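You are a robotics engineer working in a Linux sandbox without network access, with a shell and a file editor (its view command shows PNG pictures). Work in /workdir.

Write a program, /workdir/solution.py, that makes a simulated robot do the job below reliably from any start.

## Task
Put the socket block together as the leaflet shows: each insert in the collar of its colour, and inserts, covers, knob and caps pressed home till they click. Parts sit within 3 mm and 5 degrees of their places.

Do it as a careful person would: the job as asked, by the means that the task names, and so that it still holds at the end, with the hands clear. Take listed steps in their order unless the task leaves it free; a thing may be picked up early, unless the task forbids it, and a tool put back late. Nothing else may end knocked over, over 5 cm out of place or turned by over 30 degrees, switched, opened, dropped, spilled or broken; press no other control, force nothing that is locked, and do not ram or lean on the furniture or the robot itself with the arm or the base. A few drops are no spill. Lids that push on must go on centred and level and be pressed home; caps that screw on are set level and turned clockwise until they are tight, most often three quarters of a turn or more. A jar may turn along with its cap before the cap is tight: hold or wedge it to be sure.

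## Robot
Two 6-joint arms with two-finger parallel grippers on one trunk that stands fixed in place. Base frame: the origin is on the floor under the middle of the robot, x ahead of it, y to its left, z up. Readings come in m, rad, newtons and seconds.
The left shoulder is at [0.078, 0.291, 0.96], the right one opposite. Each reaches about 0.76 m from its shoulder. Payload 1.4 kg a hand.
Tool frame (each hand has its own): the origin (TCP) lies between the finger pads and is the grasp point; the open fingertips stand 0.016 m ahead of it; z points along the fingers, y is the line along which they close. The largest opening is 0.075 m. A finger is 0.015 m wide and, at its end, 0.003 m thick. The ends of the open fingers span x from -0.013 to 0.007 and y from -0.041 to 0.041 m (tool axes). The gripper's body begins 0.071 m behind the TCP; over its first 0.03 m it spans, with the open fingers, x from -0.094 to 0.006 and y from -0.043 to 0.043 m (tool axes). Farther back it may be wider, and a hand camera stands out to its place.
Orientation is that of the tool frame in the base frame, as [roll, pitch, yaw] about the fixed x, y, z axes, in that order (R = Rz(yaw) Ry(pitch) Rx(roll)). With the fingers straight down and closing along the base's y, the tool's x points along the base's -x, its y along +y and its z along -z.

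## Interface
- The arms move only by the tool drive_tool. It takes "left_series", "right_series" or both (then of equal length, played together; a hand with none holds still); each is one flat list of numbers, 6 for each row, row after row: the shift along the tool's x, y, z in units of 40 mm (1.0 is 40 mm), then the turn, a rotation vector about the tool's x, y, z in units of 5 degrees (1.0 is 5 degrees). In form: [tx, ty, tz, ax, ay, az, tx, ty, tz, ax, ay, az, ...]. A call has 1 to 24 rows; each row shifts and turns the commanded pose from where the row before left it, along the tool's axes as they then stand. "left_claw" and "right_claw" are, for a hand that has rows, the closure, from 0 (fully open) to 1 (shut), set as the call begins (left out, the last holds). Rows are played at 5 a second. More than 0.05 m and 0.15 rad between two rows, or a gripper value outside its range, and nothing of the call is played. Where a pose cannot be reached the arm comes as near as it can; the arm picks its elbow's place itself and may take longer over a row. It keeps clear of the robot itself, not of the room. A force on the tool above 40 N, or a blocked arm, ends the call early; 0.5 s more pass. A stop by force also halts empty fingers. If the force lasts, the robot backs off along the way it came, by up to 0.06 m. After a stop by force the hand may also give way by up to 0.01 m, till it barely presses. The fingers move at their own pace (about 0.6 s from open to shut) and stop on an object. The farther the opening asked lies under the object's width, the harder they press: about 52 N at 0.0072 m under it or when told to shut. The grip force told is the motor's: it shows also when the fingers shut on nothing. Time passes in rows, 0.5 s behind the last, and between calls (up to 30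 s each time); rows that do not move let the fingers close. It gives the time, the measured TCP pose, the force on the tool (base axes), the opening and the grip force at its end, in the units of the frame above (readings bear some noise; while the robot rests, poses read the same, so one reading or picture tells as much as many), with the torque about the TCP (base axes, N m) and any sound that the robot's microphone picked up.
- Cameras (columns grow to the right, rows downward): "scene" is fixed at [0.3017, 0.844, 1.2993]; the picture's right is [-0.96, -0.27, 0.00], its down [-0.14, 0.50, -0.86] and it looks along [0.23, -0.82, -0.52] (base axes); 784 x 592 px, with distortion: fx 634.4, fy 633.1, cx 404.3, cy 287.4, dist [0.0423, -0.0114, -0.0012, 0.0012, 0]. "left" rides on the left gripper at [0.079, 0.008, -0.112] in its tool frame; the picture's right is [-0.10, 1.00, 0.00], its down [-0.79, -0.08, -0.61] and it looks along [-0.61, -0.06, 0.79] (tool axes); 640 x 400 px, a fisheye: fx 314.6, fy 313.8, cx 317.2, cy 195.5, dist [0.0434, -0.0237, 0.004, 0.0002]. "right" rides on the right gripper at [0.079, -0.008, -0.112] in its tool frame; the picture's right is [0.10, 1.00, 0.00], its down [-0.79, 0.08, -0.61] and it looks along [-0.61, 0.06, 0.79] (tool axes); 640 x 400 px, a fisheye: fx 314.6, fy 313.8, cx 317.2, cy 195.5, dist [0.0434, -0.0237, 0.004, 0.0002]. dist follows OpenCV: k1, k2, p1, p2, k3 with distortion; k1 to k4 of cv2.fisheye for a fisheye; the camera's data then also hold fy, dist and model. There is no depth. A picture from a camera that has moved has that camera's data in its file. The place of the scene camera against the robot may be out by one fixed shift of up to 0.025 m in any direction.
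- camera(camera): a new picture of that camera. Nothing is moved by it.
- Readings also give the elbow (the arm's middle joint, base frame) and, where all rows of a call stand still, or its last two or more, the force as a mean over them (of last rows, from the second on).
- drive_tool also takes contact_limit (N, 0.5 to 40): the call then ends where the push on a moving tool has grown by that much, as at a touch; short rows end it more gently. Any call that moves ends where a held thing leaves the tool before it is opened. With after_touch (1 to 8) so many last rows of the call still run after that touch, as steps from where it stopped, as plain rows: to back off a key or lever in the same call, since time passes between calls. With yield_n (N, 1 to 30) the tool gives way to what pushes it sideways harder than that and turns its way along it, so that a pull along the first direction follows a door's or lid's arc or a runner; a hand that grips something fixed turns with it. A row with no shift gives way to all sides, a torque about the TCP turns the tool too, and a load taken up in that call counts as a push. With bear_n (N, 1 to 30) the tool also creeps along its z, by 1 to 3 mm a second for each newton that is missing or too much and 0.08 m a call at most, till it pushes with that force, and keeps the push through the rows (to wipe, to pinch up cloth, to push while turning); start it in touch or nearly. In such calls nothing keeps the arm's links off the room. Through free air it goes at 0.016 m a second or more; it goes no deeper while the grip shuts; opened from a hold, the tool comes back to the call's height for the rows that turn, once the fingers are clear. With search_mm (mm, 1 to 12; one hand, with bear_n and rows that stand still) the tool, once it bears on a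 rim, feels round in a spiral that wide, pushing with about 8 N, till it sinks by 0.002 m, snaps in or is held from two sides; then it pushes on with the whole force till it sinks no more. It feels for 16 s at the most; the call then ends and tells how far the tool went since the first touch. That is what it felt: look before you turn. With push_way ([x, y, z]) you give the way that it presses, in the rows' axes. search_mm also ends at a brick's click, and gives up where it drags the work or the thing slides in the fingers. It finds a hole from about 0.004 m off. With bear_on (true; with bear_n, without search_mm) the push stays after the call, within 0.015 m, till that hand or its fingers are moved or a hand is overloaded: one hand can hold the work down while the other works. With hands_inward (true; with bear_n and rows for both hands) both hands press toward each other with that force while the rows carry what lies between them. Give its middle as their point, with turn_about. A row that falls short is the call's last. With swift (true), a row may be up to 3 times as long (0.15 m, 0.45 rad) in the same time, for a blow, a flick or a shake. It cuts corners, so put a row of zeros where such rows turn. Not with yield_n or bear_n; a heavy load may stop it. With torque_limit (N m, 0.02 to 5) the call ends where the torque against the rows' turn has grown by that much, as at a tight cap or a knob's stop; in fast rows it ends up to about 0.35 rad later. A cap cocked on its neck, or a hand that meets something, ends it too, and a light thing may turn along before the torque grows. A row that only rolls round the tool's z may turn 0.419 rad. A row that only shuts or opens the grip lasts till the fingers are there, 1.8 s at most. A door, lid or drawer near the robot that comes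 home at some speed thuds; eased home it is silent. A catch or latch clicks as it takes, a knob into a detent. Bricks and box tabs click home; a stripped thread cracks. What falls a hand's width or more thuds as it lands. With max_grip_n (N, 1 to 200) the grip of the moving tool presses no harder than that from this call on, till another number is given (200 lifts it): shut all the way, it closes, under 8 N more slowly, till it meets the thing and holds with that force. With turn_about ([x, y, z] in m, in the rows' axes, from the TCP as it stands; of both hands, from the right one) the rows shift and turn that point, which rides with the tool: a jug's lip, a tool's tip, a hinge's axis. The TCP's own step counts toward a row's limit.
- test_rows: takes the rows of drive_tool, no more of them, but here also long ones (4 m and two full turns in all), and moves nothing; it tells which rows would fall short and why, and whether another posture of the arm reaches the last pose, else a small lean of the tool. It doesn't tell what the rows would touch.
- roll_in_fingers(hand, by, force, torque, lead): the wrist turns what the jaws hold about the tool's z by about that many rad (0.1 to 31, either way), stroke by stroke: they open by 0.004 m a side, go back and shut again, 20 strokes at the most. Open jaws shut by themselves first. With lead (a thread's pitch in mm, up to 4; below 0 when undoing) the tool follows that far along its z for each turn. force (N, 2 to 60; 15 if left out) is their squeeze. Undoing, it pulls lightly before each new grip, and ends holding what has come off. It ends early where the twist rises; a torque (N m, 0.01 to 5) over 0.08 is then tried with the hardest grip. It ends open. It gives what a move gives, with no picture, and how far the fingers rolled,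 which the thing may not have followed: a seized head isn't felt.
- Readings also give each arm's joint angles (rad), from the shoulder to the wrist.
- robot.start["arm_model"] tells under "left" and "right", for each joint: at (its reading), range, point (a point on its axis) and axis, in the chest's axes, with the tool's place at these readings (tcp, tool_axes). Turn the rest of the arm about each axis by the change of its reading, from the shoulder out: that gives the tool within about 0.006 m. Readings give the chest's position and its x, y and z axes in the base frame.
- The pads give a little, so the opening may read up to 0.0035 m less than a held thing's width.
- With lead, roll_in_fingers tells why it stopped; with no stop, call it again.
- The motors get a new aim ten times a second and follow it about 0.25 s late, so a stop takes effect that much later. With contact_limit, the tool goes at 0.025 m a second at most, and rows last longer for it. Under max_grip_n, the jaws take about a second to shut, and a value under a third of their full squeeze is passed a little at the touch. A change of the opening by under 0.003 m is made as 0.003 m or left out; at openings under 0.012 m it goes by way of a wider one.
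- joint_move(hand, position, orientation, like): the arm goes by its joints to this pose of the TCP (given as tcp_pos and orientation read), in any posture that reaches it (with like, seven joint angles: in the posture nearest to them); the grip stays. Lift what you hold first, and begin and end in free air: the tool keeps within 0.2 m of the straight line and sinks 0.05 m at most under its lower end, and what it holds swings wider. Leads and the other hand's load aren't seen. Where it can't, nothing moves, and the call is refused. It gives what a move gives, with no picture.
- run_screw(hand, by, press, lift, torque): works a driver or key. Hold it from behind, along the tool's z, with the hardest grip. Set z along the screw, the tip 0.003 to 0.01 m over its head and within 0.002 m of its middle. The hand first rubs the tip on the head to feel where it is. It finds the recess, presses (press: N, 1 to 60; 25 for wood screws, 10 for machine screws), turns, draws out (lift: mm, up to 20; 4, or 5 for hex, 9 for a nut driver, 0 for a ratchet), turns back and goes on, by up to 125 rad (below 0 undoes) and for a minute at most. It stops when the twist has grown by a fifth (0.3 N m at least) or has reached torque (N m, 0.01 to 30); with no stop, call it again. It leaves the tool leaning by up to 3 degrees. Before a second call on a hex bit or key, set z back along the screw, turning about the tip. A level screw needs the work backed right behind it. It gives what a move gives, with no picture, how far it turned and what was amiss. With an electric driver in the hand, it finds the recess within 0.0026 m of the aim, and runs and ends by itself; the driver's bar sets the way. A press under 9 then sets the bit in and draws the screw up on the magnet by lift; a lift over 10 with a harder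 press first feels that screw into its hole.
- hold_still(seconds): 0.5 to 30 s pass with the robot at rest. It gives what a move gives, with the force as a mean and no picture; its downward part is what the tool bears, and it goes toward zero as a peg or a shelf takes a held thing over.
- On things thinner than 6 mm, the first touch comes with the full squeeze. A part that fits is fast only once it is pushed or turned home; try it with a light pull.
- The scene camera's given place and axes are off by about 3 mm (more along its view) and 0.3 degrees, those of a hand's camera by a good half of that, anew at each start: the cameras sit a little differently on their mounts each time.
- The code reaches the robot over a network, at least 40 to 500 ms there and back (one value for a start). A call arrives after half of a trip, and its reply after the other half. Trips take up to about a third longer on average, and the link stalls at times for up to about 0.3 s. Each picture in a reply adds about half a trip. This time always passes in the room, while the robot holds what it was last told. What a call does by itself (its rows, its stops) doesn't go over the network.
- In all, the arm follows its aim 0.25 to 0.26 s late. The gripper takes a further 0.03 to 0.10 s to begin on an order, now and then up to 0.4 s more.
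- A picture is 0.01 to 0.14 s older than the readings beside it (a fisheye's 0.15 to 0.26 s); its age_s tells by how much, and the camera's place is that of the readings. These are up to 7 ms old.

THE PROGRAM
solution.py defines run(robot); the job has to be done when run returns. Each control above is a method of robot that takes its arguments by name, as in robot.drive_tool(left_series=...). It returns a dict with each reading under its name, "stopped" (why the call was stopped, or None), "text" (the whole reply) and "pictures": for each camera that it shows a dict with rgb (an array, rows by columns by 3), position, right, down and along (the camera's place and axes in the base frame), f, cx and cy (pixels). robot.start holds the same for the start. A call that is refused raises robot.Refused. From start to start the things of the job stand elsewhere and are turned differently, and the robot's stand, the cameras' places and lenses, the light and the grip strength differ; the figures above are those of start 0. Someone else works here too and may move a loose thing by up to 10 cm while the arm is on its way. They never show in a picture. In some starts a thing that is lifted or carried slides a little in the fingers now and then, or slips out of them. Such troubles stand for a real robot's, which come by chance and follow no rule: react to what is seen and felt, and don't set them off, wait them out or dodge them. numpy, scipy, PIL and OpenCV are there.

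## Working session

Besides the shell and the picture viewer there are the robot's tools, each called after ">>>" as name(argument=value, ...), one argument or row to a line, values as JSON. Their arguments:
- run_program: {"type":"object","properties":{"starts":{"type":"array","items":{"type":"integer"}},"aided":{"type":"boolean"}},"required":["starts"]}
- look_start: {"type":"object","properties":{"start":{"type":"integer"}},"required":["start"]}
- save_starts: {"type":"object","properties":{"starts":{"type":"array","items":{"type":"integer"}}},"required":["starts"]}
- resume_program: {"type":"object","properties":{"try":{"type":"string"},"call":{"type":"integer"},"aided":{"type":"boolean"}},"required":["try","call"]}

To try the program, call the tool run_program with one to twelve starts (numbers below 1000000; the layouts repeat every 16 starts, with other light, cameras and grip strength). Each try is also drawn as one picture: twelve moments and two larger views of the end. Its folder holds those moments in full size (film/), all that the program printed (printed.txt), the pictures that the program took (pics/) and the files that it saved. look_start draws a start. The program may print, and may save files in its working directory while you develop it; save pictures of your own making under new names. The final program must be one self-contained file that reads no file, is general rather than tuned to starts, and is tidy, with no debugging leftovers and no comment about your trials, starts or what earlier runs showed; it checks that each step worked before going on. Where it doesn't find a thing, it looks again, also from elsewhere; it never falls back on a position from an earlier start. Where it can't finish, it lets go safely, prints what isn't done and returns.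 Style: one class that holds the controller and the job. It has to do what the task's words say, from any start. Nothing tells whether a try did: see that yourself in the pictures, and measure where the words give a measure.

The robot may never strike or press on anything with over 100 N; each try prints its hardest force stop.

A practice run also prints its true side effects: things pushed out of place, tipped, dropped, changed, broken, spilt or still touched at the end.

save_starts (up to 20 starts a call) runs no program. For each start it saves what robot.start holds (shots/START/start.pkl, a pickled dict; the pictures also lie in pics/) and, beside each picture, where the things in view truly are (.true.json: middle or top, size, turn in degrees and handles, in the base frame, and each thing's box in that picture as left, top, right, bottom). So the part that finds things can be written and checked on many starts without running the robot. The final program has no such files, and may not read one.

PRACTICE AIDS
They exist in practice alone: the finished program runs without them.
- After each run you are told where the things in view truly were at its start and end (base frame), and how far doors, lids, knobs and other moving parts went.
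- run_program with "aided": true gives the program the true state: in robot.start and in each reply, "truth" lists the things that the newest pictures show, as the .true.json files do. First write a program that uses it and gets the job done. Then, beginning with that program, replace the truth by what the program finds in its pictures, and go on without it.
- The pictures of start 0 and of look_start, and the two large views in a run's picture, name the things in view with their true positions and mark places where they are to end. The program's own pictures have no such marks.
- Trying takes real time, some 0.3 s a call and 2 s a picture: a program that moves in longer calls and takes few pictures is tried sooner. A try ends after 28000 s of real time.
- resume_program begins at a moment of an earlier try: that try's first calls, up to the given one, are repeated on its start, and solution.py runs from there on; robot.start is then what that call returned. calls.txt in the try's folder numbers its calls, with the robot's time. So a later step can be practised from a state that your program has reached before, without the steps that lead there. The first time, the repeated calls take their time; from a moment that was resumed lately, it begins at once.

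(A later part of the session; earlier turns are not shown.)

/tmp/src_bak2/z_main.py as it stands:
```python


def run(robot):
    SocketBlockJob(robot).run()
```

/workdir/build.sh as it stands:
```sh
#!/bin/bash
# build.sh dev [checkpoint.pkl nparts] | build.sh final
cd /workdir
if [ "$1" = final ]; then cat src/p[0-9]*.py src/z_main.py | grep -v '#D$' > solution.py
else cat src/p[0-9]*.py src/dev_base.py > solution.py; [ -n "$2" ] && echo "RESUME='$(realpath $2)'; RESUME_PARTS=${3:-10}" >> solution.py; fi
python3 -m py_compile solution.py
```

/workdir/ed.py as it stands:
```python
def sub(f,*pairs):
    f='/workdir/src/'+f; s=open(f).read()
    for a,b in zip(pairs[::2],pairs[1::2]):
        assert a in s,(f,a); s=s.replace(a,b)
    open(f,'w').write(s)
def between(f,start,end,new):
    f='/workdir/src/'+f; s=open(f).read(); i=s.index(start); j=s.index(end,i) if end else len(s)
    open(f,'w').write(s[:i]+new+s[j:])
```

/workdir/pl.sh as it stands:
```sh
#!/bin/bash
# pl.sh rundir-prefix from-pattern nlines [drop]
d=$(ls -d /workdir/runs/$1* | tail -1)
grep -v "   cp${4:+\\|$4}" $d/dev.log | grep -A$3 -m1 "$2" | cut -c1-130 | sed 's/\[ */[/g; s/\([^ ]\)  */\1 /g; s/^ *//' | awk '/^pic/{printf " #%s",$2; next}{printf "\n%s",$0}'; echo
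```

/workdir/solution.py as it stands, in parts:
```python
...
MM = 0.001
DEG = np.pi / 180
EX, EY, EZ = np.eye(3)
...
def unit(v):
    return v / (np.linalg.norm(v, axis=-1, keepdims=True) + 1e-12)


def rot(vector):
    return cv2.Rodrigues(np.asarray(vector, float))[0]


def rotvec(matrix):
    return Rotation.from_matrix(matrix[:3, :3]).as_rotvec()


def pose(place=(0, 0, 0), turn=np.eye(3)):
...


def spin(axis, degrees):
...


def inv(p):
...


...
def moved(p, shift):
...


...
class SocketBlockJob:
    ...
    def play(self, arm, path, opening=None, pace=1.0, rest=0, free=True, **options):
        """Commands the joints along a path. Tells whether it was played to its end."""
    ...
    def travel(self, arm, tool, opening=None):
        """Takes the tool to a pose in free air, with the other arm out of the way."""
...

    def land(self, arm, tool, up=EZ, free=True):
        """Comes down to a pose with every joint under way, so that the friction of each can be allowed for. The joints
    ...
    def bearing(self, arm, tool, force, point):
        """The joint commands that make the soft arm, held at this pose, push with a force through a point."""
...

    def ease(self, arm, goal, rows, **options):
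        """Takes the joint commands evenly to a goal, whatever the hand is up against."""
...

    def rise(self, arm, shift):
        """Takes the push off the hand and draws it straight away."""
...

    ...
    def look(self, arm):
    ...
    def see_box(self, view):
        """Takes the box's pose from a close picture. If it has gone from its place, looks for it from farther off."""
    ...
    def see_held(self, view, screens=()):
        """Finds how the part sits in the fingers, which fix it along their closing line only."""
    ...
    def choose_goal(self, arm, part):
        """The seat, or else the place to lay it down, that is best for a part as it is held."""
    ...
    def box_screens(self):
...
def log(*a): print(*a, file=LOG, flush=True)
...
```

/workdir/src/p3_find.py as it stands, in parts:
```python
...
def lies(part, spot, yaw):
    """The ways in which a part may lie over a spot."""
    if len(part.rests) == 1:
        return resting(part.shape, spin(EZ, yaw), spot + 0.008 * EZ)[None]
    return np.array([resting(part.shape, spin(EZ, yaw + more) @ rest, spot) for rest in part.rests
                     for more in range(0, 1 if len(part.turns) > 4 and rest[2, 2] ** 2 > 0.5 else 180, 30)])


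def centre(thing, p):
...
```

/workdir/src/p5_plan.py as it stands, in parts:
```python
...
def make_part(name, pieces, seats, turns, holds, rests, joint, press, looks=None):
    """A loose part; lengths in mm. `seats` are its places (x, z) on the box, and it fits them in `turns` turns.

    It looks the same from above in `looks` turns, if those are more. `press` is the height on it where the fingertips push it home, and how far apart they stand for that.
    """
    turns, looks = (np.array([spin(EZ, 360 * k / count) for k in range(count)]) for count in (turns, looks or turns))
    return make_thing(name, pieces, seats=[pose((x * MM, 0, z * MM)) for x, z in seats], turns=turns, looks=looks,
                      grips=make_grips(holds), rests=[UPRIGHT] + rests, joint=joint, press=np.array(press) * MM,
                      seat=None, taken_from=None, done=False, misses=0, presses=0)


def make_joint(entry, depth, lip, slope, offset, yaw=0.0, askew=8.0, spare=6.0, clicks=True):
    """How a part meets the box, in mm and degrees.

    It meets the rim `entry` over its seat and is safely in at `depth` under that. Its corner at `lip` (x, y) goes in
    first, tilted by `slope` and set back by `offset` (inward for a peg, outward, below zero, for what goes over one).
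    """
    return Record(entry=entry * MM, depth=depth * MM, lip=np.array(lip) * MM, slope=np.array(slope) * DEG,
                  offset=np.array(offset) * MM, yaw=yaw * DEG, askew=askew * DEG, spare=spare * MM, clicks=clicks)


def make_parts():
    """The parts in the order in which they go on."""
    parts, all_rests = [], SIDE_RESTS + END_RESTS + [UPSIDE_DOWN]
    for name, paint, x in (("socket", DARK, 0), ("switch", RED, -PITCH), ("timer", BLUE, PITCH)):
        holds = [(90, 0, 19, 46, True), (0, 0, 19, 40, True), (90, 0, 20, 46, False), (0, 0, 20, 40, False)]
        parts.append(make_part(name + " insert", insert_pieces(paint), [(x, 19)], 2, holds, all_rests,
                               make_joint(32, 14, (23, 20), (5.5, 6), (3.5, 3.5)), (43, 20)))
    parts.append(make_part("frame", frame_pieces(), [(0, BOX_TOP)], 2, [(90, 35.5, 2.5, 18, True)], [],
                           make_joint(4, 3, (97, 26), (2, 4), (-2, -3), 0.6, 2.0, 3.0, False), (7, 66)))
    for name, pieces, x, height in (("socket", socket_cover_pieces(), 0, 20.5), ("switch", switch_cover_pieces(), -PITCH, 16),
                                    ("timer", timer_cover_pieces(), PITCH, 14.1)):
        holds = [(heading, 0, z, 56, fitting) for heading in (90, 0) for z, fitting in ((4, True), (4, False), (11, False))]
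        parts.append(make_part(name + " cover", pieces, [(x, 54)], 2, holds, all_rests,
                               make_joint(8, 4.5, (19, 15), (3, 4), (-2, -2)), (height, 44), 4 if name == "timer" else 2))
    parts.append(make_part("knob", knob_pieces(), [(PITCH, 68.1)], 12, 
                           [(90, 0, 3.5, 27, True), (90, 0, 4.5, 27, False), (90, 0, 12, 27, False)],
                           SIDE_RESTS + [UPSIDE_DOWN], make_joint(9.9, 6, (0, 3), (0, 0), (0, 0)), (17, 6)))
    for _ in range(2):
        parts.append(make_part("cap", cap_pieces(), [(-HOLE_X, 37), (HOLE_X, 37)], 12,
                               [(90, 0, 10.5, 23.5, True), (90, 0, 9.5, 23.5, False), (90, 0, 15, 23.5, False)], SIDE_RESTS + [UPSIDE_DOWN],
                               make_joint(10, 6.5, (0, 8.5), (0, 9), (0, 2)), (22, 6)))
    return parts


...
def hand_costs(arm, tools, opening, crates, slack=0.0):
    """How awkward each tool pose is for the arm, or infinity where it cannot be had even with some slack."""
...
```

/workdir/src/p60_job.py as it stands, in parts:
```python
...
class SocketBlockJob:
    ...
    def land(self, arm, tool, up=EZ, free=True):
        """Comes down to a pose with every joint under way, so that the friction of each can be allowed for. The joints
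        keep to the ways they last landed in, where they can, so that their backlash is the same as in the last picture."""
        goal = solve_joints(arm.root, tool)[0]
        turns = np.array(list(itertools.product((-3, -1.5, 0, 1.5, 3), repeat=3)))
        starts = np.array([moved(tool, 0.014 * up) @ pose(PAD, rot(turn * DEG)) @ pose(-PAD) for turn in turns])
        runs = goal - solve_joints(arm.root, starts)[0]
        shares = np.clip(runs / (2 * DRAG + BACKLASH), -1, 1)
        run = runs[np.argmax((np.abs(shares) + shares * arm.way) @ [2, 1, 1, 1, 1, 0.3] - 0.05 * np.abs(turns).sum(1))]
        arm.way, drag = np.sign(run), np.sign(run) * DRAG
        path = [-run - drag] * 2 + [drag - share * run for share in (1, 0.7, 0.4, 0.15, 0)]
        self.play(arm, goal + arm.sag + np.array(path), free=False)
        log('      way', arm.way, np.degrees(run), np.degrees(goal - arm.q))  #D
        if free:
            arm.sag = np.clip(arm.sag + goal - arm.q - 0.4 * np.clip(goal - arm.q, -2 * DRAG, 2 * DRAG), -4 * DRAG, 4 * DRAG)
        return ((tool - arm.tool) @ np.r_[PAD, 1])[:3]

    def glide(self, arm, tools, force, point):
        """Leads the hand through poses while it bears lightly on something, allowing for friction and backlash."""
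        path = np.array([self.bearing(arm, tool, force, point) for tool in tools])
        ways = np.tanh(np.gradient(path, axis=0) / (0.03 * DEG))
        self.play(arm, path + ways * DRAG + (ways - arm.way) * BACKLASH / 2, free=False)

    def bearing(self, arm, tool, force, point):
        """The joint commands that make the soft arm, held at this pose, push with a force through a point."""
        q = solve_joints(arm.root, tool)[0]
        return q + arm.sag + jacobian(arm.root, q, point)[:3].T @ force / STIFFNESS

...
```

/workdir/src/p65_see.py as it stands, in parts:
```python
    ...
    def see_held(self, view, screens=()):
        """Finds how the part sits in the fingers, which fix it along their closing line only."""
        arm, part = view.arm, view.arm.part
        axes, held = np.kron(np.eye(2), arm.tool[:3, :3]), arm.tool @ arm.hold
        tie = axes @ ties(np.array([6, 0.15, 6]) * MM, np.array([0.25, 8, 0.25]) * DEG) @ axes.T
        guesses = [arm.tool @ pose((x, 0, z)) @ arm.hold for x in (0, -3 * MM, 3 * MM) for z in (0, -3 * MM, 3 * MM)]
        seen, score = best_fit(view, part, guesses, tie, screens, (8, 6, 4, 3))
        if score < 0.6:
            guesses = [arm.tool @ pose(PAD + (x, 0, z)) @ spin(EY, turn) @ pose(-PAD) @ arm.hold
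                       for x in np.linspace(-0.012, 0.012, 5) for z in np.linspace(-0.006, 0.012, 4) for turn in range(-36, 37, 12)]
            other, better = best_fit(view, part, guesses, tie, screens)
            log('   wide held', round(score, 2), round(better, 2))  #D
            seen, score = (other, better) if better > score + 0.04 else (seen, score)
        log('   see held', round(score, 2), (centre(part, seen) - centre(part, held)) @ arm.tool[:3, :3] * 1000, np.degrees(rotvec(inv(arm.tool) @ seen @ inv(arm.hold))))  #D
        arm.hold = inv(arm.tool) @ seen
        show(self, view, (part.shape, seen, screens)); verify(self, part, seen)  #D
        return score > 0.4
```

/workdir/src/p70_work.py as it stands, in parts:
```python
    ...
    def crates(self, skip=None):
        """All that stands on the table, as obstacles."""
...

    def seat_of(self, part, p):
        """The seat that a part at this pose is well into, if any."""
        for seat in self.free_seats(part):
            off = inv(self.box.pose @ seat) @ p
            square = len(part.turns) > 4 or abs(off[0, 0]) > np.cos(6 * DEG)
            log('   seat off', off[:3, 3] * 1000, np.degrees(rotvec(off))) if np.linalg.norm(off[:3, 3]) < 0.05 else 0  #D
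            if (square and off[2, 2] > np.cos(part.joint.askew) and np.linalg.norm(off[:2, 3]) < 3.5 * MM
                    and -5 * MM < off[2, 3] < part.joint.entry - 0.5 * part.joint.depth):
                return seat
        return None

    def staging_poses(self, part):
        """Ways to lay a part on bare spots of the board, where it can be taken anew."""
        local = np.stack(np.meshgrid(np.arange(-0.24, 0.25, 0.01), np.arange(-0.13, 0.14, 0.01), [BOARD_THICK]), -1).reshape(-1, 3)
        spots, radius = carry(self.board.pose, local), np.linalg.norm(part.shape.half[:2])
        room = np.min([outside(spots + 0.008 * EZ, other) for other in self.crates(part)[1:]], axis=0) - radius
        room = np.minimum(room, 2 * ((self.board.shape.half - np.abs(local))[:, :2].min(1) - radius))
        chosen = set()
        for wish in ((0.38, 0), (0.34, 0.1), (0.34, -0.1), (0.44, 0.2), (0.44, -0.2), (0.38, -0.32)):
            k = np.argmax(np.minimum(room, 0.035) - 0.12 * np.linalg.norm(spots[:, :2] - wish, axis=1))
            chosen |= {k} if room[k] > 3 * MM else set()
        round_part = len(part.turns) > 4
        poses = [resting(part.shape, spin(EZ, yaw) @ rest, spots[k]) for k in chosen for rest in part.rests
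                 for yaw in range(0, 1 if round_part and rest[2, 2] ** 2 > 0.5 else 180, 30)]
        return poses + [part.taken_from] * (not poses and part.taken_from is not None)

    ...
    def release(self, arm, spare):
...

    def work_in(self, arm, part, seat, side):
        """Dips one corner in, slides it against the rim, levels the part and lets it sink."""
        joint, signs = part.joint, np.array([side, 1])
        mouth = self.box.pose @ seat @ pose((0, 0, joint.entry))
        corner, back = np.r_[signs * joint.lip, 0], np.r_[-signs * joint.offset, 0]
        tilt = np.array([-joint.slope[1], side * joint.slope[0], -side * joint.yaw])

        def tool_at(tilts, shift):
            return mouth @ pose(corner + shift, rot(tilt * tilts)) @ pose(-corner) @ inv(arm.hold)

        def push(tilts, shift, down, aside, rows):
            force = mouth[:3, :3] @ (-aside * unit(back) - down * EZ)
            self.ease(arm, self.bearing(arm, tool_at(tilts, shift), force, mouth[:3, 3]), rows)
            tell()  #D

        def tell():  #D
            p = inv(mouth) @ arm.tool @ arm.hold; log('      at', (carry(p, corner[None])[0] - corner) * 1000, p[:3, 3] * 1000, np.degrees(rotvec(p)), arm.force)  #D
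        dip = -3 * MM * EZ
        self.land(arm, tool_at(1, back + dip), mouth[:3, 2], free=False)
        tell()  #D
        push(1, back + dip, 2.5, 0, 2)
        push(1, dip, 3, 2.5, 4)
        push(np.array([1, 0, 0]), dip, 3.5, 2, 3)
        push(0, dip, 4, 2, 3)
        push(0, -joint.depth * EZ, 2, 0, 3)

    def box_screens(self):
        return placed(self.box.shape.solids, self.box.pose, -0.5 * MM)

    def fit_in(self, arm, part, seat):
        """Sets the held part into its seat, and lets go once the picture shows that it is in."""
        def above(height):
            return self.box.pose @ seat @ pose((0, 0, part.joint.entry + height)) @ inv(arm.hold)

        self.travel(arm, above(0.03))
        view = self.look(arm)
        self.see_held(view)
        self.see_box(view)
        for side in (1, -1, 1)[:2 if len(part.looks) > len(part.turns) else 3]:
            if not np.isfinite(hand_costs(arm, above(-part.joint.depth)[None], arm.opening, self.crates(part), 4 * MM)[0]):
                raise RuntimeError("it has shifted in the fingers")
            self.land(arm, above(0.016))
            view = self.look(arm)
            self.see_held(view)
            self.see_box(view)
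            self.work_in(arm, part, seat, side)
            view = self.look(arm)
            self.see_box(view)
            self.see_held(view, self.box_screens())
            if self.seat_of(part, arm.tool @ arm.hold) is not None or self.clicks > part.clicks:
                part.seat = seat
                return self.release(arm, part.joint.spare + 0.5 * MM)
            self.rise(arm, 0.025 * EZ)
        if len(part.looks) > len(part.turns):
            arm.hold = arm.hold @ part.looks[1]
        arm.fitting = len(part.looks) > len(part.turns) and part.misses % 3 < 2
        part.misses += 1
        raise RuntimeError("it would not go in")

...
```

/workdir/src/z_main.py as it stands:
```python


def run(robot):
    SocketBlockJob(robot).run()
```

```bash
cd /workdir; grep -B12 -A3 "snap" runs/025_start6/dev.log | grep -A40 -m1 'PART cap\|goal seat' >/dev/null; ./pl.sh 025_start6 "PART cap" 75 'see part\|land\|truth\|pic\|see box' | cut -c1-90 | tail -42
cat > x2.py <<'E'
def experiment(J):
    arm=next(a for a in J.arms if a.part); part=arm.part; seat,goal=J.choose_goal(arm,part); joint=part.joint
    def above(h,d=np.zeros(3)): return J.box.pose@seat@pose(d+(0,0,joint.entry+h))@inv(arm.hold)
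    def tell(*a):
        p=inv(J.box.pose@seat@pose((0,0,joint.entry)))@arm.tool@arm.hold; log('   X',*a,p[:3,3]*1000,np.degrees(rotvec(p)))
    def seen(*a):
        v=J.look(arm); J.see_box(v); J.see_held(v,J.box_screens()); tell(*a)
    J.travel(arm,above(.03)); v=J.look(arm); J.see_held(v); J.see_box(v)
    for mode,side in [('C',1),('C',-1),('F',1)]*4:
        J.land(arm,above(.016)); v=J.look(arm); J.see_held(v); J.see_box(v)
        log('   X trial',mode,side)
        signs=np.array([side,1]); mouth=J.box.pose@seat@pose((0,0,joint.entry)); hold=arm.hold
        corner,back=np.r_[signs*joint.lip,0],np.r_[-signs*joint.offset,0]
        tilt=np.array([-joint.slope[1],side*joint.slope[0],-side*joint.yaw])
        def tool_at(tilts,shift,yaw=0): return mouth@spin(EZ,yaw)@pose(corner+shift,rot(tilt*tilts))@pose(-corner)@inv(hold)
        def push(tilts,shift,down,aside,rows):
            J.ease(arm,J.bearing(arm,tool_at(tilts,shift),mouth[:3,:3]@(-aside*unit(back)-down*EZ),mouth[:3,3]),rows)
        dip=-3*MM*EZ
        if mode=='C':
            J.land(arm,tool_at(1,back+dip),mouth[:3,2],free=False)
            push(1,back+dip,2.5,0,2); push(1,dip,3,2.5,4); push(np.array([1,0,0]),dip,3.5,2,3); push(0,dip,4,1.5,3)
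        else:
            J.land(arm,tool_at(0,dip/2),mouth[:3,2],free=False); push(0,dip,3,0,3)
        seen('before')
        n=np.arange(36); size=np.interp(n,[0,4,26,35],[0,.7,1,0])
        path=[J.bearing(arm,tool_at(0,dip,2*s*np.sin(k*2*np.pi/5)),mouth[:3,:3]@np.array([3.5*s*np.cos(k*np.pi/4),3.5*s*np.sin(k*np.pi/4),-4]),mouth[:3,3]) for k,s in zip(n,size)]
        J.play(arm,path,free=False); seen('wiggled')
        J.rise(arm,.025*EZ)
E
./build.sh dev runs/025_start14/cp_163.pkl; cat x2.py >> solution.py
```

```text
see held 0.62 [-2.1 -0.0 0.9] [0.0 -0.0 -0.0]
goal seat 0.2 [550.7 -112.9 795.1]
wide held 0.58 0.58
see held 0.58 [0.8 -0.0 -1.2] [-0.0 1.6 -0.0]
see held 0.61 [0.1 0.0 -0.1] [0.0 -0.2 -0.0]
at [-0.4 -2.0 -2.7] [-0.4 -1.8 -1.4] [-9.2 -0.2 -0.2] [-0.1 -0.5 0.0]
at [1.2 -3.5 -3.9] [1.2 -3.4 -2.5] [-9.3 -0.3 0.1] [-6.4 -1.4 0.4]
at [1.5 2.5 -3.2] [1.5 2.6 -2.0] [-8.5 -0.6 0.1] [-5.7 -0.6 1.8]
at [2.5 2.1 -3.9] [2.5 2.2 -2.6] [-8.5 -0.5 -0.1] [-5.4 -0.9 3.1]
at [0.5 2.5 -3.3] [0.5 2.5 -3.3] [0.2 0.0 -0.1] [2.5 1.1 3.8]
at [-1.2 0.3 -6.8] [-1.2 0.3 -6.9] [0.2 0.2 0.1] [3.8 0.5 0.1]
see held 0.63 [1.3 0.1 -2.2] [0.0 -1.4 -0.0]
seat off [-0.3 0.1 5.1] [1.4 1.6 0.1]
press right 14 0.1
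seat off [-0.1 1.9 -0.8] [0.5 -0.3 -0.5]
tip [0.9 -0.7 -1.6] 7
call 335 ['heard: snap']
tip 14 [0.1 -0.8 -2.7] 8
PART cap 337
inspect 0.46 [-0.7 2.4 2.2] tilt 1
plan cap 0.1 0.1 0.27
arm left width 0.0235 lean 26 fitting True
closed 20.0 23.5
wide held 0.56 0.56
see held 0.56 [-1.5 -0.0 3.2] [0.0 0.5 -0.0]
goal seat 0.1 [526.7 143.7 794.6]
see held 0.65 [0.3 -0.0 -0.7] [-0.0 0.3 0.0]
see held 0.66 [-0.2 -0.0 0.2] [-0.0 -0.4 0.0]
at [-0.2 -0.5 -2.2] [-0.2 -0.4 -0.9] [-8.8 0.1 0.0] [-2.3 -0.2 -0.3]
at [-0.1 -2.0 -3.6] [-0.0 -1.9 -2.3] [-9.1 0.3 0.0] [-1.9 0.4 1.2]
at [-1.4 2.4 -4.5] [-1.4 2.4 -3.2] [-8.5 0.4 0.0] [-6.2 0.1 0.6]
at [-1.1 2.1 -4.8] [-1.1 2.2 -3.5] [-8.7 0.4 -0.0] [-1.8 -0.5 1.8]
at [-0.5 2.9 -9.2] [-0.5 2.9 -9.2] [-0.2 0.1 -0.0] [3.6 -0.6 2.6]
at [0.8 1.8 -9.8] [0.8 1.8 -9.8] [-0.0 -0.1 -0.1] [1.3 -0.3 1.2]
see held 0.8 [1.6 -0.0 -2.5] [-0.0 -0.4 0.0]
seat off [-0.1 0.2 1.3] [0.0 -0.5 -0.2]
press left 13 0.08
seat off [0.1 1.0 0.2] [0.5 0.2 -0.3]
call 367 ['heard: snap']
tip [0.3 0.9 -2.7] 9
tip 14 [1.6 0.3 -2.4] 9
END [] 372 721.7
```

>>> resume_program(
  try="025_start14",
  call=163,
)

```text
start 14: the program ran to its end; ended at 661 s after 134 calls; force stops 0; side effects: sb frame is still touched; picture: runs/027_start14/film.png
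truly, at the start (base frame, m): wall box middle [0.566, 0.128, 0.777], turned -97.0 degrees; cover frame middle [0.532, 0.357, 0.765], turned -7.0 degrees; switch insert middle [0.49, 0.239, 0.773], turned -97.0 degrees; socket insert middle [0.598, -0.08, 0.773], turned 40.0 degrees; timer insert middle [0.369, 0.07, 0.773], turned -151.0 degrees; switch cover middle [0.357, 0.173, 0.76], turned -177.0 degrees; socket cover middle [0.378, 0.271, 0.762], turned -89.0 degrees; timer cover middle [0.446, -0.003, 0.764], turned -30.0 degrees; timer knob middle [0.393, -0.072, 0.76], turned 45.0 degrees; blanking cap middle [0.46, -0.111, 0.751], turned -67.0 degrees; blanking cap middle [0.45, 0.127, 0.763], turned 152.0 degrees; brown parts board middle [0.494, 0.153, 0.751], turned -97.0 degrees; tart middle [0.566, 0.483, 0.754], turned 147.0 degrees
truly, at the end (base frame, m): wall box middle [0.565, 0.128, 0.777], turned -97.0 degrees; cover frame middle [0.565, 0.129, 0.825], turned -97.0 degrees; switch insert middle [0.574, 0.199, 0.793], turned -97.0 degrees; socket insert middle [0.565, 0.128, 0.793], turned 83.0 degrees; timer insert middle [0.556, 0.058, 0.793], turned -97.0 degrees; switch cover middle [0.357, 0.173, 0.76], turned -177.0 degrees; socket cover middle [0.378, 0.271, 0.762], turned -89.0 degrees; timer cover middle [0.446, -0.003, 0.764], turned -30.0 degrees; timer knob middle [0.393, -0.072, 0.76], turned 45.0 degrees; blanking cap middle [0.46, -0.111, 0.751], turned -67.0 degrees; blanking cap middle [0.45, 0.127, 0.763], turned 152.0 degrees; brown parts board middle [0.494, 0.153, 0.751], turned -97.0 degrees; socket block leaflet middle [0.845, 0.045, 0.873], turned -82.0 degrees; tart middle [0.566, 0.483, 0.754], turned 147.0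 degrees; tart middle [0.65, 0.482, 0.754], turned -99.0 degrees; tart middle [0.734, 0.483, 0.754], turned 15.0 degrees
truly, parts that move: pizza box left front ear turns from 90 (shut) to 0 (open) degrees: -0 at the start, -0 to -0 on the way, -0 at the end
```

```bash
cd /workdir; cat > xl.sh <<'E'
#!/bin/bash
grep 'X\|snap\|TROUBLE' $(ls -d /workdir/runs/$1* | tail -1)/dev.log | cut -c1-120 | sed 's/\[ */[/g; s/\([^ ]\)  */\1 /g; s/^ *X//; s/\.0 / /g' | awk '/trial/{printf "\n"}{printf "%s",$0}'; echo
E
chmod +x xl.sh; ./xl.sh 027
```

```text
 trial C 1 before [1.5 0.6 0.3] [0.9 -0 -0.2] wiggled [-0.2 -0.2 -0.8] [0.7 -0.5 0.1]
 trial C -1 before [0.4 -0.4 -1.0] [-0.3 0 -0.0] wiggled [-0.4 -0.6 -1.3] [0.1 0.8 -0.0]
 trial F 1 before [-0.8 0.4 0.2] [0.1 -0.1 -0.0] wiggled [-0.3 -0 -1.0] [0.2 0.2 -0.0]
 trial C 1 before [1.7 2 0.3] [0.8 -0 -0.4] wiggled [-3.5 4 0.3] [-0.1 -0 0.3]
 trial C -1 before [-0.8 0.4 0.2] [-0 -0 -0.2] wiggled [-0.1 -0.2 -0.9] [-0.1 0.9 -0.1]
 trial F 1 before [0.3 0.2 -0.6] [-0.1 0.4 0.1] wiggled [-0.2 -0.2 -0.9] [-0.1 0.9 -0.1]
 trial C 1 before [1.6 0.9 0.2] [0.5 0 -0.2] wiggled [-0.2 0 -0.5] [0.3 0.1 0.0]
 trial C -1 before [0.3 -0.5 -0.9] [0.3 0.6 -0.0] wiggled [-0.2 -0.4 -1.1] [0.7 1.2 0.2]
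 trial F 1 before [0.2 0.1 -0.7] [0.2 0.2 0.2] wiggled [-0.5 -0.2 -0.8] [0.2 0.4 0.0]
 trial C 1 before [1.9 2.8 0.4] [0.9 0 -0.1] wiggled [-0 -0.1 -0.4] [0.3 -0 -0.2]
 trial C -1 before [-0.5 -0.6 -0.5] [-0.1 0.2 0.0] wiggled [-0.2 -0.4 -0.8] [0.3 0.8 -0.0]
 trial F 1 before [-0.6 -0.4 -0.5] [-0 0.2 0.2] wiggled [-0.5 -0.1 -0.8] [0.1 0.7 0.0]
```

```bash
cd /workdir; cat > /tmp/e.py <<'E'
from ed import *
between('p60_job.py','    def glide(','    def bearing(','')
sub('p60_job.py',"        log('      way', arm.way, np.degrees(run), np.degrees(goal - arm.q))  #D\n","")
between('p70_work.py','    def work_in(','    def box_screens(','''    def work_in(self, arm, part, seat, side):
        """Sets the part on its rim and wiggles it in. One with a lip dips that in first and slides it against the rim."""
        joint, signs = part.joint, np.array([side, 1])
        mouth = self.box.pose @ seat @ pose((0, 0, joint.entry))
        corner, back = np.r_[signs * joint.lip, 0], np.r_[-signs * joint.offset, 0]
        tilt, dip = np.array([-joint.slope[1], side * joint.slope[0], 0]), -3 * MM * EZ

        def tool_at(turn, shift):
            return mouth @ pose(corner + shift, rot(turn)) @ pose(-corner) @ inv(arm.hold)

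        def bearing(tool, down, aside=0):
            return self.bearing(arm, tool, mouth[:3, :3] @ (aside - down * EZ), mouth[:3, 3])

        def tell():  #D
            p = inv(mouth) @ arm.tool @ arm.hold; log('      at', p[:3, 3] * 1000, np.degrees(rotvec(p)))  #D
        self.land(arm, tool_at(tilt, back + dip), mouth[:3, 2], free=False)
        tell()  #D
        self.ease(arm, bearing(tool_at(tilt, back + dip), 2.5), 2)
        if joint.lip.any():
            for turn, down, aside in ((tilt, 3, 2.5), (tilt * EX, 3.5, 2), (0 * tilt, 4, 1.5)):
                self.ease(arm, bearing(tool_at(turn, dip), down, -aside * unit(back)), 4)
        tell()  #D
        sizes = np.interp(range(34), (0, 4, 26, 33), (0, 0.6, 1, 0))
        self.play(arm, [bearing(mouth @ pose(dip) @ spin(EZ, 2 * size * np.sin(0.4 * np.pi * k)) @ inv(arm.hold), 4,
                                3.5 * size * rot(EZ * side * k * np.pi / 4) @ EX) for k, size in enumerate(sizes)], free=False)
        tell()  #D

''')
between('p70_work.py','        for side in (1, -1, 1)[','        if len(part.looks) > len(part.turns):','''        for side in (1, -1, 1, -1)[:2 if len(part.looks) > len(part.turns) else 4]:
            if not np.isfinite(hand_costs(arm, above(-part.joint.depth)[None], arm.opening, self.crates(part), 4 * MM)[0]):
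                raise RuntimeError("it has shifted in the fingers")
            self.land(arm, above(0.016))
            view = self.look(arm)
            self.see_held(view)
            self.see_box(view)
            self.work_in(arm, part, seat, side)
            view = self.look(arm)
            self.see_box(view)
            self.see_held(view, self.box_screens())
            if self.seat_of(part, arm.tool @ arm.hold, part.joint.leeway) is not None or self.clicks > part.clicks:
                part.seat = seat
                return self.release(arm, part.joint.spare + 0.5 * MM)
            if part.round:
                self.gauge(view, self.box.pose @ seat @ pose((0, 0, part.joint.entry)))
            self.rise(arm, 0.025 * EZ)
''')
sub('p70_work.py','def seat_of(self, part, p):','def seat_of(self, part, p, leeway=0.0):',
'part.joint.entry - 0.5 * part.joint.depth):','part.joint.entry - 0.5 * part.joint.depth + leeway):',
'square = len(part.turns) > 4 or','square = part.round or',"        round_part = len(part.turns) > 4\n","","round_part and","part.round and")
sub('p3_find.py','len(part.turns) > 4 and','part.round and')
sub('p65_see.py','''        log('   see held',''','''        if part.round:
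            sight = unit(centre(part, seen) - view.eye)
            log('   range', round(sight @ (centre(part, seen) - centre(part, held)) * 1000, 1))  #D
            seen = moved(seen, sight * np.clip(sight @ (centre(part, held) - centre(part, seen)), -5 * MM, 5 * MM))
        log('   see held',''','''which fix it along their closing line only."""''','''which fix it along their closing line only.

        The round parts are too small to show their distance well, so that is kept as it was.
        """''','''        return score > 0.4
''','''        return score > 0.4

    def gauge(self, view, rim):
        """Corrects the distance of a held part from the camera, now that it is known to rest on this rim."""
        arm, up = view.arm, rim[:3, 2]
        held = arm.tool @ arm.hold
        height, sight = (held[:3, 3] - rim[:3, 3]) @ up, unit(centre(arm.part, held) - view.eye)
        if abs(height) < 4.5 * MM:
            arm.hold = inv(arm.tool) @ moved(held, sight * height / max(-sight @ up, 0.4))
        log('   gauge', round(height * 1000, 1), sight)  #D
''')
between('p5_plan.py','def make_joint(','def make_parts(','''def make_joint(entry, depth, lip=(0, 0), slope=(0, 0), offset=(0, 0), askew=8.0, spare=6.0, leeway=0.0, clicks=True):
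    """How a part meets the box, in mm and degrees.

    It meets the rim `entry` over its seat and is safely in at `depth` under that, less any `leeway` while the fingers
    are in the way. Its corner at `lip` (x, y) goes in first, tilted by `slope` and set back by `offset` (inward for a
    peg; outward, below zero, for what goes over one). The fingers have `spare` room to let go of it.
    """
    return Record(entry=entry * MM, depth=depth * MM, lip=np.array(lip) * MM, slope=np.array(slope) * DEG,
                  offset=np.array(offset) * MM, askew=askew * DEG, spare=spare * MM, leeway=leeway * MM, clicks=clicks)


''')
sub('p5_plan.py','make_joint(4, 3, (97, 26), (2, 4), (-2, -3), 0.6, 2.0, 3.0, False)','make_joint(4, 3, askew=2, spare=3, leeway=1.2, clicks=False)',
'(90, 35.5, 2.5, 18, True)','(90, 35.5, 3, 18, True)','make_joint(9.9, 6, (0, 3), (0, 0), (0, 0))','make_joint(9.9, 6)','make_joint(10, 6.5, (0, 8.5), (0, 9), (0, 2))','make_joint(10, 6.5)',
'seat=None, taken_from','round=len(turns) > 4, seat=None, taken_from')
E
PYTHONPATH=. python3 /tmp/e.py
cat > x3.py <<'E'
def experiment(J):
    arm=next(a for a in J.arms if a.part); part=arm.part; seat,goal=J.choose_goal(arm,part); joint=part.joint
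    def above(h,d=np.zeros(3)): return J.box.pose@seat@pose(d+(0,0,joint.entry+h))@inv(arm.hold)
    def tell(*a):
        p=inv(J.box.pose@seat@pose((0,0,joint.entry)))@arm.tool@arm.hold; log('   X',*a,p[:3,3]*1000,np.degrees(rotvec(p)))
    J.travel(arm,above(.03)); v=J.look(arm); J.see_held(v); J.see_box(v)
    for k,d in enumerate([(15,0),(0,0),(0,0),(3,0),(-3,0),(0,3),(0,-3),(3,3),(-3,-3),(3,-3),(-3,3),(0,0)]):
        d=np.r_[d,0]*MM
        if k==0: d[0]=9*MM
        J.land(arm,above(.016)); v=J.look(arm); J.see_held(v); J.see_box(v)
        log('   X trial',d*1000)
        J.work_in(arm,part,seat@pose(d),1-2*(k%2))
        v=J.look(arm); J.see_box(v); J.see_held(v,J.box_screens()); tell('seen')
        if J.clicks>part.clicks: break
        if J.seat_of(part,arm.tool@arm.hold) is None: J.gauge(v,J.box.pose@seat@pose((0,0,joint.entry))); tell('gauged')
        J.rise(arm,.025*EZ)
E
./build.sh dev runs/025_start14/cp_421.pkl; cat x3.py >> solution.py; sed -i "s/grep 'X/grep 'X\\\\|  at /" xl.sh; ls runs/025_start7/cp_3*
```

```text
runs/025_start7/cp_305.pkl
runs/025_start7/cp_315.pkl
runs/025_start7/cp_329.pkl
runs/025_start7/cp_339.pkl
runs/025_start7/cp_351.pkl
runs/025_start7/cp_383.pkl
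runs/025_start7/cp_39.pkl
runs/025_start7/cp_392.pkl
```

>>> resume_program(
  try="025_start14",
  call=421,
)

```text
start 14: the program ran to its end; ended at 1134 s after 98 calls; force stops 0; side effects: sb knob is still touched; picture: runs/028_start14/film.png
truly, at the start (base frame, m): wall box middle [0.566, 0.128, 0.777], turned -97.0 degrees; cover frame middle [0.532, 0.357, 0.765], turned -7.0 degrees; switch insert middle [0.49, 0.239, 0.773], turned -97.0 degrees; socket insert middle [0.598, -0.08, 0.773], turned 40.0 degrees; timer insert middle [0.369, 0.07, 0.773], turned -151.0 degrees; switch cover middle [0.357, 0.173, 0.76], turned -177.0 degrees; socket cover middle [0.378, 0.271, 0.762], turned -89.0 degrees; timer cover middle [0.446, -0.003, 0.764], turned -30.0 degrees; timer knob middle [0.393, -0.072, 0.76], turned 45.0 degrees; blanking cap middle [0.46, -0.111, 0.751], turned -67.0 degrees; blanking cap middle [0.45, 0.127, 0.763], turned 152.0 degrees; brown parts board middle [0.494, 0.153, 0.751], turned -97.0 degrees; tart middle [0.566, 0.483, 0.754], turned 147.0 degrees
truly, at the end (base frame, m): wall box middle [0.565, 0.129, 0.777], turned -97.0 degrees; cover frame middle [0.565, 0.128, 0.802], turned -97.0 degrees; socket insert middle [0.565, 0.128, 0.792], turned 83.0 degrees; switch cover middle [0.574, 0.199, 0.814], turned -97.0 degrees; socket cover middle [0.565, 0.128, 0.817], turned -97.0 degrees; timer cover middle [0.556, 0.058, 0.818], turned 83.0 degrees; timer knob middle [0.554, 0.059, 0.85], turned 5.0 degrees; blanking cap middle [0.46, -0.111, 0.751], turned -67.0 degrees; blanking cap middle [0.45, 0.127, 0.763], turned 152.0 degrees; brown parts board middle [0.494, 0.153, 0.751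], turned -97.0 degrees; socket block leaflet middle [0.845, 0.045, 0.873], turned -82.0 degrees; tart middle [0.566, 0.483, 0.754], turned 147.0 degrees; tart middle [0.65, 0.482, 0.754], turned -99.0 degrees
```

```bash
cd /workdir; ./xl.sh 028; ./build.sh dev runs/025_start7/cp_351.pkl; cat x3.py >> solution.py
```

```text
 trial [9 0 0.0]      at [1.2 1.6 1.0] [0.4 -0.1 0.2]      at [1.6 1.4 0.6] [0.4 -0.1 0.2]      at [-0.8 8.4 0.8] [1.6 0.2 0.4] seen [7.1 9.5 1.9] [1.9 0.1 0.3] gauged [9.1 12.6 -0.0] [1.9 0.1 0.3]
 trial [0 0 0.0]      at [1.2 1.4 -3.2] [0.3 0.2 0.2]      at [1.4 0.3 -4.0] [-0 0.4 0.2]      at [1.1 0.7 -9.6] [-0.2 0.1 -0.0] seen [1 1.4 -9.0] [0.3 -0.2 -0.2]
 trial [0 0 0.0]      at [0.1 0.2 -1.8] [-0 0.3 0.0]      at [0.5 0.1 -3.0] [-0.1 0.2 -0.0]      at [1.2 0.7 -9.2] [-0.1 0.2 0.2] seen [1.1 1.2 -9.2] [-0.1 0 -0.1]
 trial [3 0 0.0]      at [0.8 0.8 -0.8] [0.1 0.1 0.0]      at [1.7 0.4 -1.1] [0.1 0.1 -0.1]      at [-0.9 0.4 -9.2] [-0.2 0.4 -0.0] seen [1.1 0.2 -8.6] [-0.2 0.4 -0.0]
 trial [-3 0 0.0]      at [0.8 0.7 -0.7] [0.3 0 -0.1]      at [0.4 0.5 -0.7] [0.1 0.1 -0.1]      at [3 -0.4 -9.0] [-0.3 -0.2 -0.3] seen [3.1 4.2 -9.8] [2.4 -2 -0.7] gauged [3.1 4.2 -9.8] [2.4 -2 -0.7]
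 trial [0 3 0.0]      at [0.4 0.5 -0.7] [0.3 -0.1 -0.1]      at [0.3 0.1 -1.2] [0 -0.1 -0.0]      at [0.8 -3.3 -9.2] [-0.6 -0.1 -0.0] seen [0.6 -0.8 -8.2] [-1.1 -0 -0.3]
 trial [0 -3 0.0]      at [-0.1 2 -1.7] [0.1 0 0.1]      at [0.1 2.2 -2.1] [0.3 0.1 0.1]      at [0 1.9 -8.4] [0.1 0.2 -0.1] seen [3.9 5.4 -10.5] [3.1 -1.7 -0.1] gauged [3.9 5.4 -10.5] [3.1 -1.7 -0.1]
 trial [3 3 0.0]      at [-1 -2.2 -2.8] [-0.3 0.1 0.0]      at [-1.1 -3 -6.4] [-0.5 0.2 0.0]      at [-0.1 -3.7 -9.5] [-0.9 0.3 0.1] seen [4 5.3 -10.7] [1.7 -1.3 0.1] gauged [4 5.3 -10.7] [1.7 -1.3 0.1]
 trial [-3 -3 0.0]      at [0.6 -0.8 -1.4] [0.1 -0 0.1]      at [1.2 -1.4 -1.6] [-0 -0.2 -0.1]      at [4 3.7 -3.4] [0.6 -1 -0.3] seen [-0.2 -1.8 -1.5] [0.6 -1 -0.4] gauged [-1.8 -4.2 0.0] [0.6 -1 -0.4]
 trial [3 -3 0.0]      at [0.7 0.5 1.6] [0.5 -0 -0.0]      at [0.9 0.4 1.2] [0.4 -0 -0.0]      at [0.8 4.6 1.2] [1.1 -0.2 -0.1] seen [3.1 5.2 1.3] [6.1 -3.1 0.1] gauged [4.5 7.2 0.0] [6.1 -3.1 0.1]
 trial [-3 3 0.0]      at [-0.3 0.5 -0.7] [0.4 -0.1 -0.2]      at [0.1 0.1 -1.4] [0.1 -0.1 0.0]      at [2.9 -3 -9.3] [-0.8 -0.2 -0.2] seen [1 1 -8.8] [3.9 -3.1 -0.4]
 trial [0 0 0.0]      at [-0.1 -0.4 -2.3] [0 -0.1 0.3]      at [1.4 -0.8 -3.9] [-0 -0.1 -0.1]      at [0.5 -0.2 -9.4] [-0.2 -0.1 -0.1] seen [0.8 0.4 -8.7] [-0.2 -0 -0.2]
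```

>>> resume_program(
  try="025_start7",
  call=351,
)

```text
start 7: the program ran to its end; ended at 936 s after 98 calls; force stops 0; side effects: sb blank is still touched; picture: runs/029_start7/film.png
truly, at the start (base frame, m): wall box middle [0.525, 0.043, 0.777], turned -94.0 degrees; cover frame middle [0.48, 0.27, 0.765], turned -4.0 degrees; switch insert middle [0.444, 0.15, 0.773], turned -94.0 degrees; socket insert middle [0.456, -0.216, 0.767], turned 55.0 degrees; timer insert middle [0.341, -0.127, 0.773], turned 92.0 degrees; switch cover middle [0.354, 0.072, 0.76], turned -94.0 degrees; socket cover middle [0.312, 0.215, 0.76], turned -31.0 degrees; timer cover middle [0.33, -0.031, 0.764], turned -165.0 degrees; timer knob middle [0.328, -0.197, 0.748], turned -120.0 degrees; blanking cap middle [0.437, -0.032, 0.763], turned -4.0 degrees; blanking cap middle [0.396, -0.081, 0.763], turned 22.0 degrees; brown parts board middle [0.452, 0.064, 0.751], turned -94.0 degrees
truly, at the end (base frame, m): wall box middle [0.524, 0.043, 0.777], turned -94.0 degrees; cover frame middle [0.524, 0.043, 0.802], turned -94.0 degrees; switch cover middle [0.53, 0.114, 0.814], turned 85.0 degrees; socket cover middle [0.524, 0.043, 0.817], turned 85.0 degrees; timer cover middle [0.519, -0.028, 0.818], turned 85.0 degrees; timer knob middle [0.519, -0.028, 0.829], turned -171.0 degrees; blanking cap middle [0.437, -0.032, 0.763], turned -4.0 degrees; blanking cap middle [0.533, 0.172, 0.823], turned -9.0 degrees; brown parts board middle [0.452, 0.064, 0.751], turned -94.0 degrees; socket block leaflet middle [0.795, 0.08, 0.873], turned -97.0 degrees; tart middle [0.516, 0.483, 0.754], turned 147.0 degrees; baking tray middle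 [0.6, 0.524, 0.744], turned 90.0 degrees
truly, parts that move: pizza box left front ear turns from 90 (shut) to 0 (open) degrees: -0 at the start, -0 to -0 on the way, -0 at the end
```

```bash
cd /workdir; ./xl.sh 029
```

```text
 trial [9 0 0.0]      at [-0.2 -0.1 -2.0] [-0.1 0.1 0.1]      at [-0.7 -0.2 -2.3] [-0.2 0.2 0.2]      at [-2 1.7 -2.8] [0.2 0.6 0.4] seen [8 1.6 -2.0] [0.8 -0.1 0.2] gauged [5.5 0.3 0.0] [0.8 -0.1 0.2]
 trial [0 0 0.0]      at [-0.3 0.4 -2.8] [0 0.1 0.1]      at [-0.7 -0.9 -5.5] [-0.3 0.4 0.1]      at [-1.1 -0.2 -9.4] [-0.2 0.4 0.3] seen [-0 -0.1 -9.0] [-0.1 0.4 0.0]
 trial [0 0 0.0]      at [-0.5 0.5 -1.1] [0.1 -0.1 0.2]      at [-1 0.2 -1.4] [0 0 0.2]      at [-1 -0.8 -8.8] [-0.4 0.4 0.0] seen [-0.2 -0.9 -9.0] [-0.3 0.6 -0.0]
 trial [3 0 0.0]      at [-0.4 -0.3 -0.9] [-0.2 0.1 -0.0]      at [-0.6 -0.3 -1.0] [-0.2 -0 0.1]      at [3.4 4.9 -1.0] [1.1 -0.5 -0.2] seen [8.2 5.4 -0.4] [1.2 -0.7 -0.3] gauged [7.7 5.2 -0.0] [1.2 -0.7 -0.3]
 trial [-3 0 0.0]      at [0.5 0.3 -0.2] [-0.1 -0.2 0.1]      at [0.2 0.2 -0.4] [-0.1 -0.2 0.1]      at [1.6 -0.7 -7.0] [-0.3 -0.3 -0.1] seen [-0.7 -0.6 -6.8] [-0.4 -0 -0.2]
 trial [0 3 0.0]      at [0.9 -0.1 -0.4] [-0.1 -0.3 0.1]      at [0.8 -0.2 -0.8] [-0.1 -0.3 0.2]      at [0.3 3.4 -1.0] [0.5 -0.4 0.1] seen [1.9 6.1 -0.2] [0.8 -0.3 0.0] gauged [1.7 6 0.0] [0.8 -0.3 0.0]
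 trial [0 -3 0.0]      at [0.1 1 -0.6] [-0 -0.3 -0.0]      at [0.1 0.9 -0.6] [0 -0.3 0.1]      at [-1.4 2.8 -9.4] [0.5 0.4 0.2] seen [-0.3 -0.4 -8.8] [0.4 0.7 0.0]
 trial [3 3 0.0]      at [-0.2 -1.9 -0.4] [-0.3 -0.1 -0.1]      at [-0.5 -1.6 -0.6] [-0.4 -0.2 -0.1]      at [-0.1 -0.6 -0.9] [-0.1 -0.3 0.1] seen [3.8 2.4 -0.2] [-0.2 0.2 0.1] gauged [3.5 2.3 0.0] [-0.2 0.2 0.1]
 trial [-3 -3 0.0]      at [-0.3 0.4 -0.6] [0.2 -0.2 -0.2]      at [-0.3 0.4 -0.6] [0.2 -0.2 -0.0]      at [5.3 10.1 -0.9] [2.3 -0.7 -0.6] seen [4.7 6.8 0.4] [2.6 -0.4 -0.6] gauged [5.2 7.1 0.0] [2.6 -0.4 -0.6]
 trial [3 -3 0.0]      at [0.7 -0.7 -0.5] [-0 -0.1 0.2]      at [-0.1 -0.8 -0.4] [-0 -0.1 0.2]      at [3.2 7.1 -0.8] [1.5 -0.7 -0.2] seen [7.4 4.4 -0.1] [1.5 -0.8 -0.4] gauged [7.3 4.3 -0.0] [1.5 -0.8 -0.4]
 trial [-3 3 0.0]      at [-0.1 0.3 -0.3] [0.4 -0 -0.0]      at [-0.9 0.2 -0.7] [0.3 -0.1 0.1]      at [0.1 0.5 -1.0] [0.1 0.1 0.2] seen [-2.7 3.4 -0.1] [0.2 0.2 0.3] gauged [-2.8 3.3 -0.0] [0.2 0.2 0.3]
 trial [0 0 0.0]      at [-0.5 0.4 -2.8] [0.1 0.1 -0.2]      at [-0.8 -0.5 -4.8] [-0.2 0.4 -0.1]      at [-1 -0.5 -8.7] [-0.3 0.5 0.2] seen [-0.3 -0.4 -8.8] [-0.5 0.8 0.1]
```

```bash
cd /workdir; cat > /tmp/e.py <<'E'
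from ed import *
sub('p5_plan.py','make_joint(9.9, 6)','make_joint(9.9, 8)','make_joint(10, 6.5)','make_joint(10, 8)')
sub('p70_work.py','np.linalg.norm(off[:2, 3]) < 3.5 * MM','np.linalg.norm(off[:2, 3]) < (7 if part.round else 3.5) * MM')
sub('p65_see.py','(held[:3, 3] - rim[:3, 3]) @ up, unit','-(inv(held) @ rim)[2, 3], unit','sight * height / max','0.8 * sight * height / max')
E
PYTHONPATH=. python3 /tmp/e.py; ./build.sh dev
```

```text
(no output)
```

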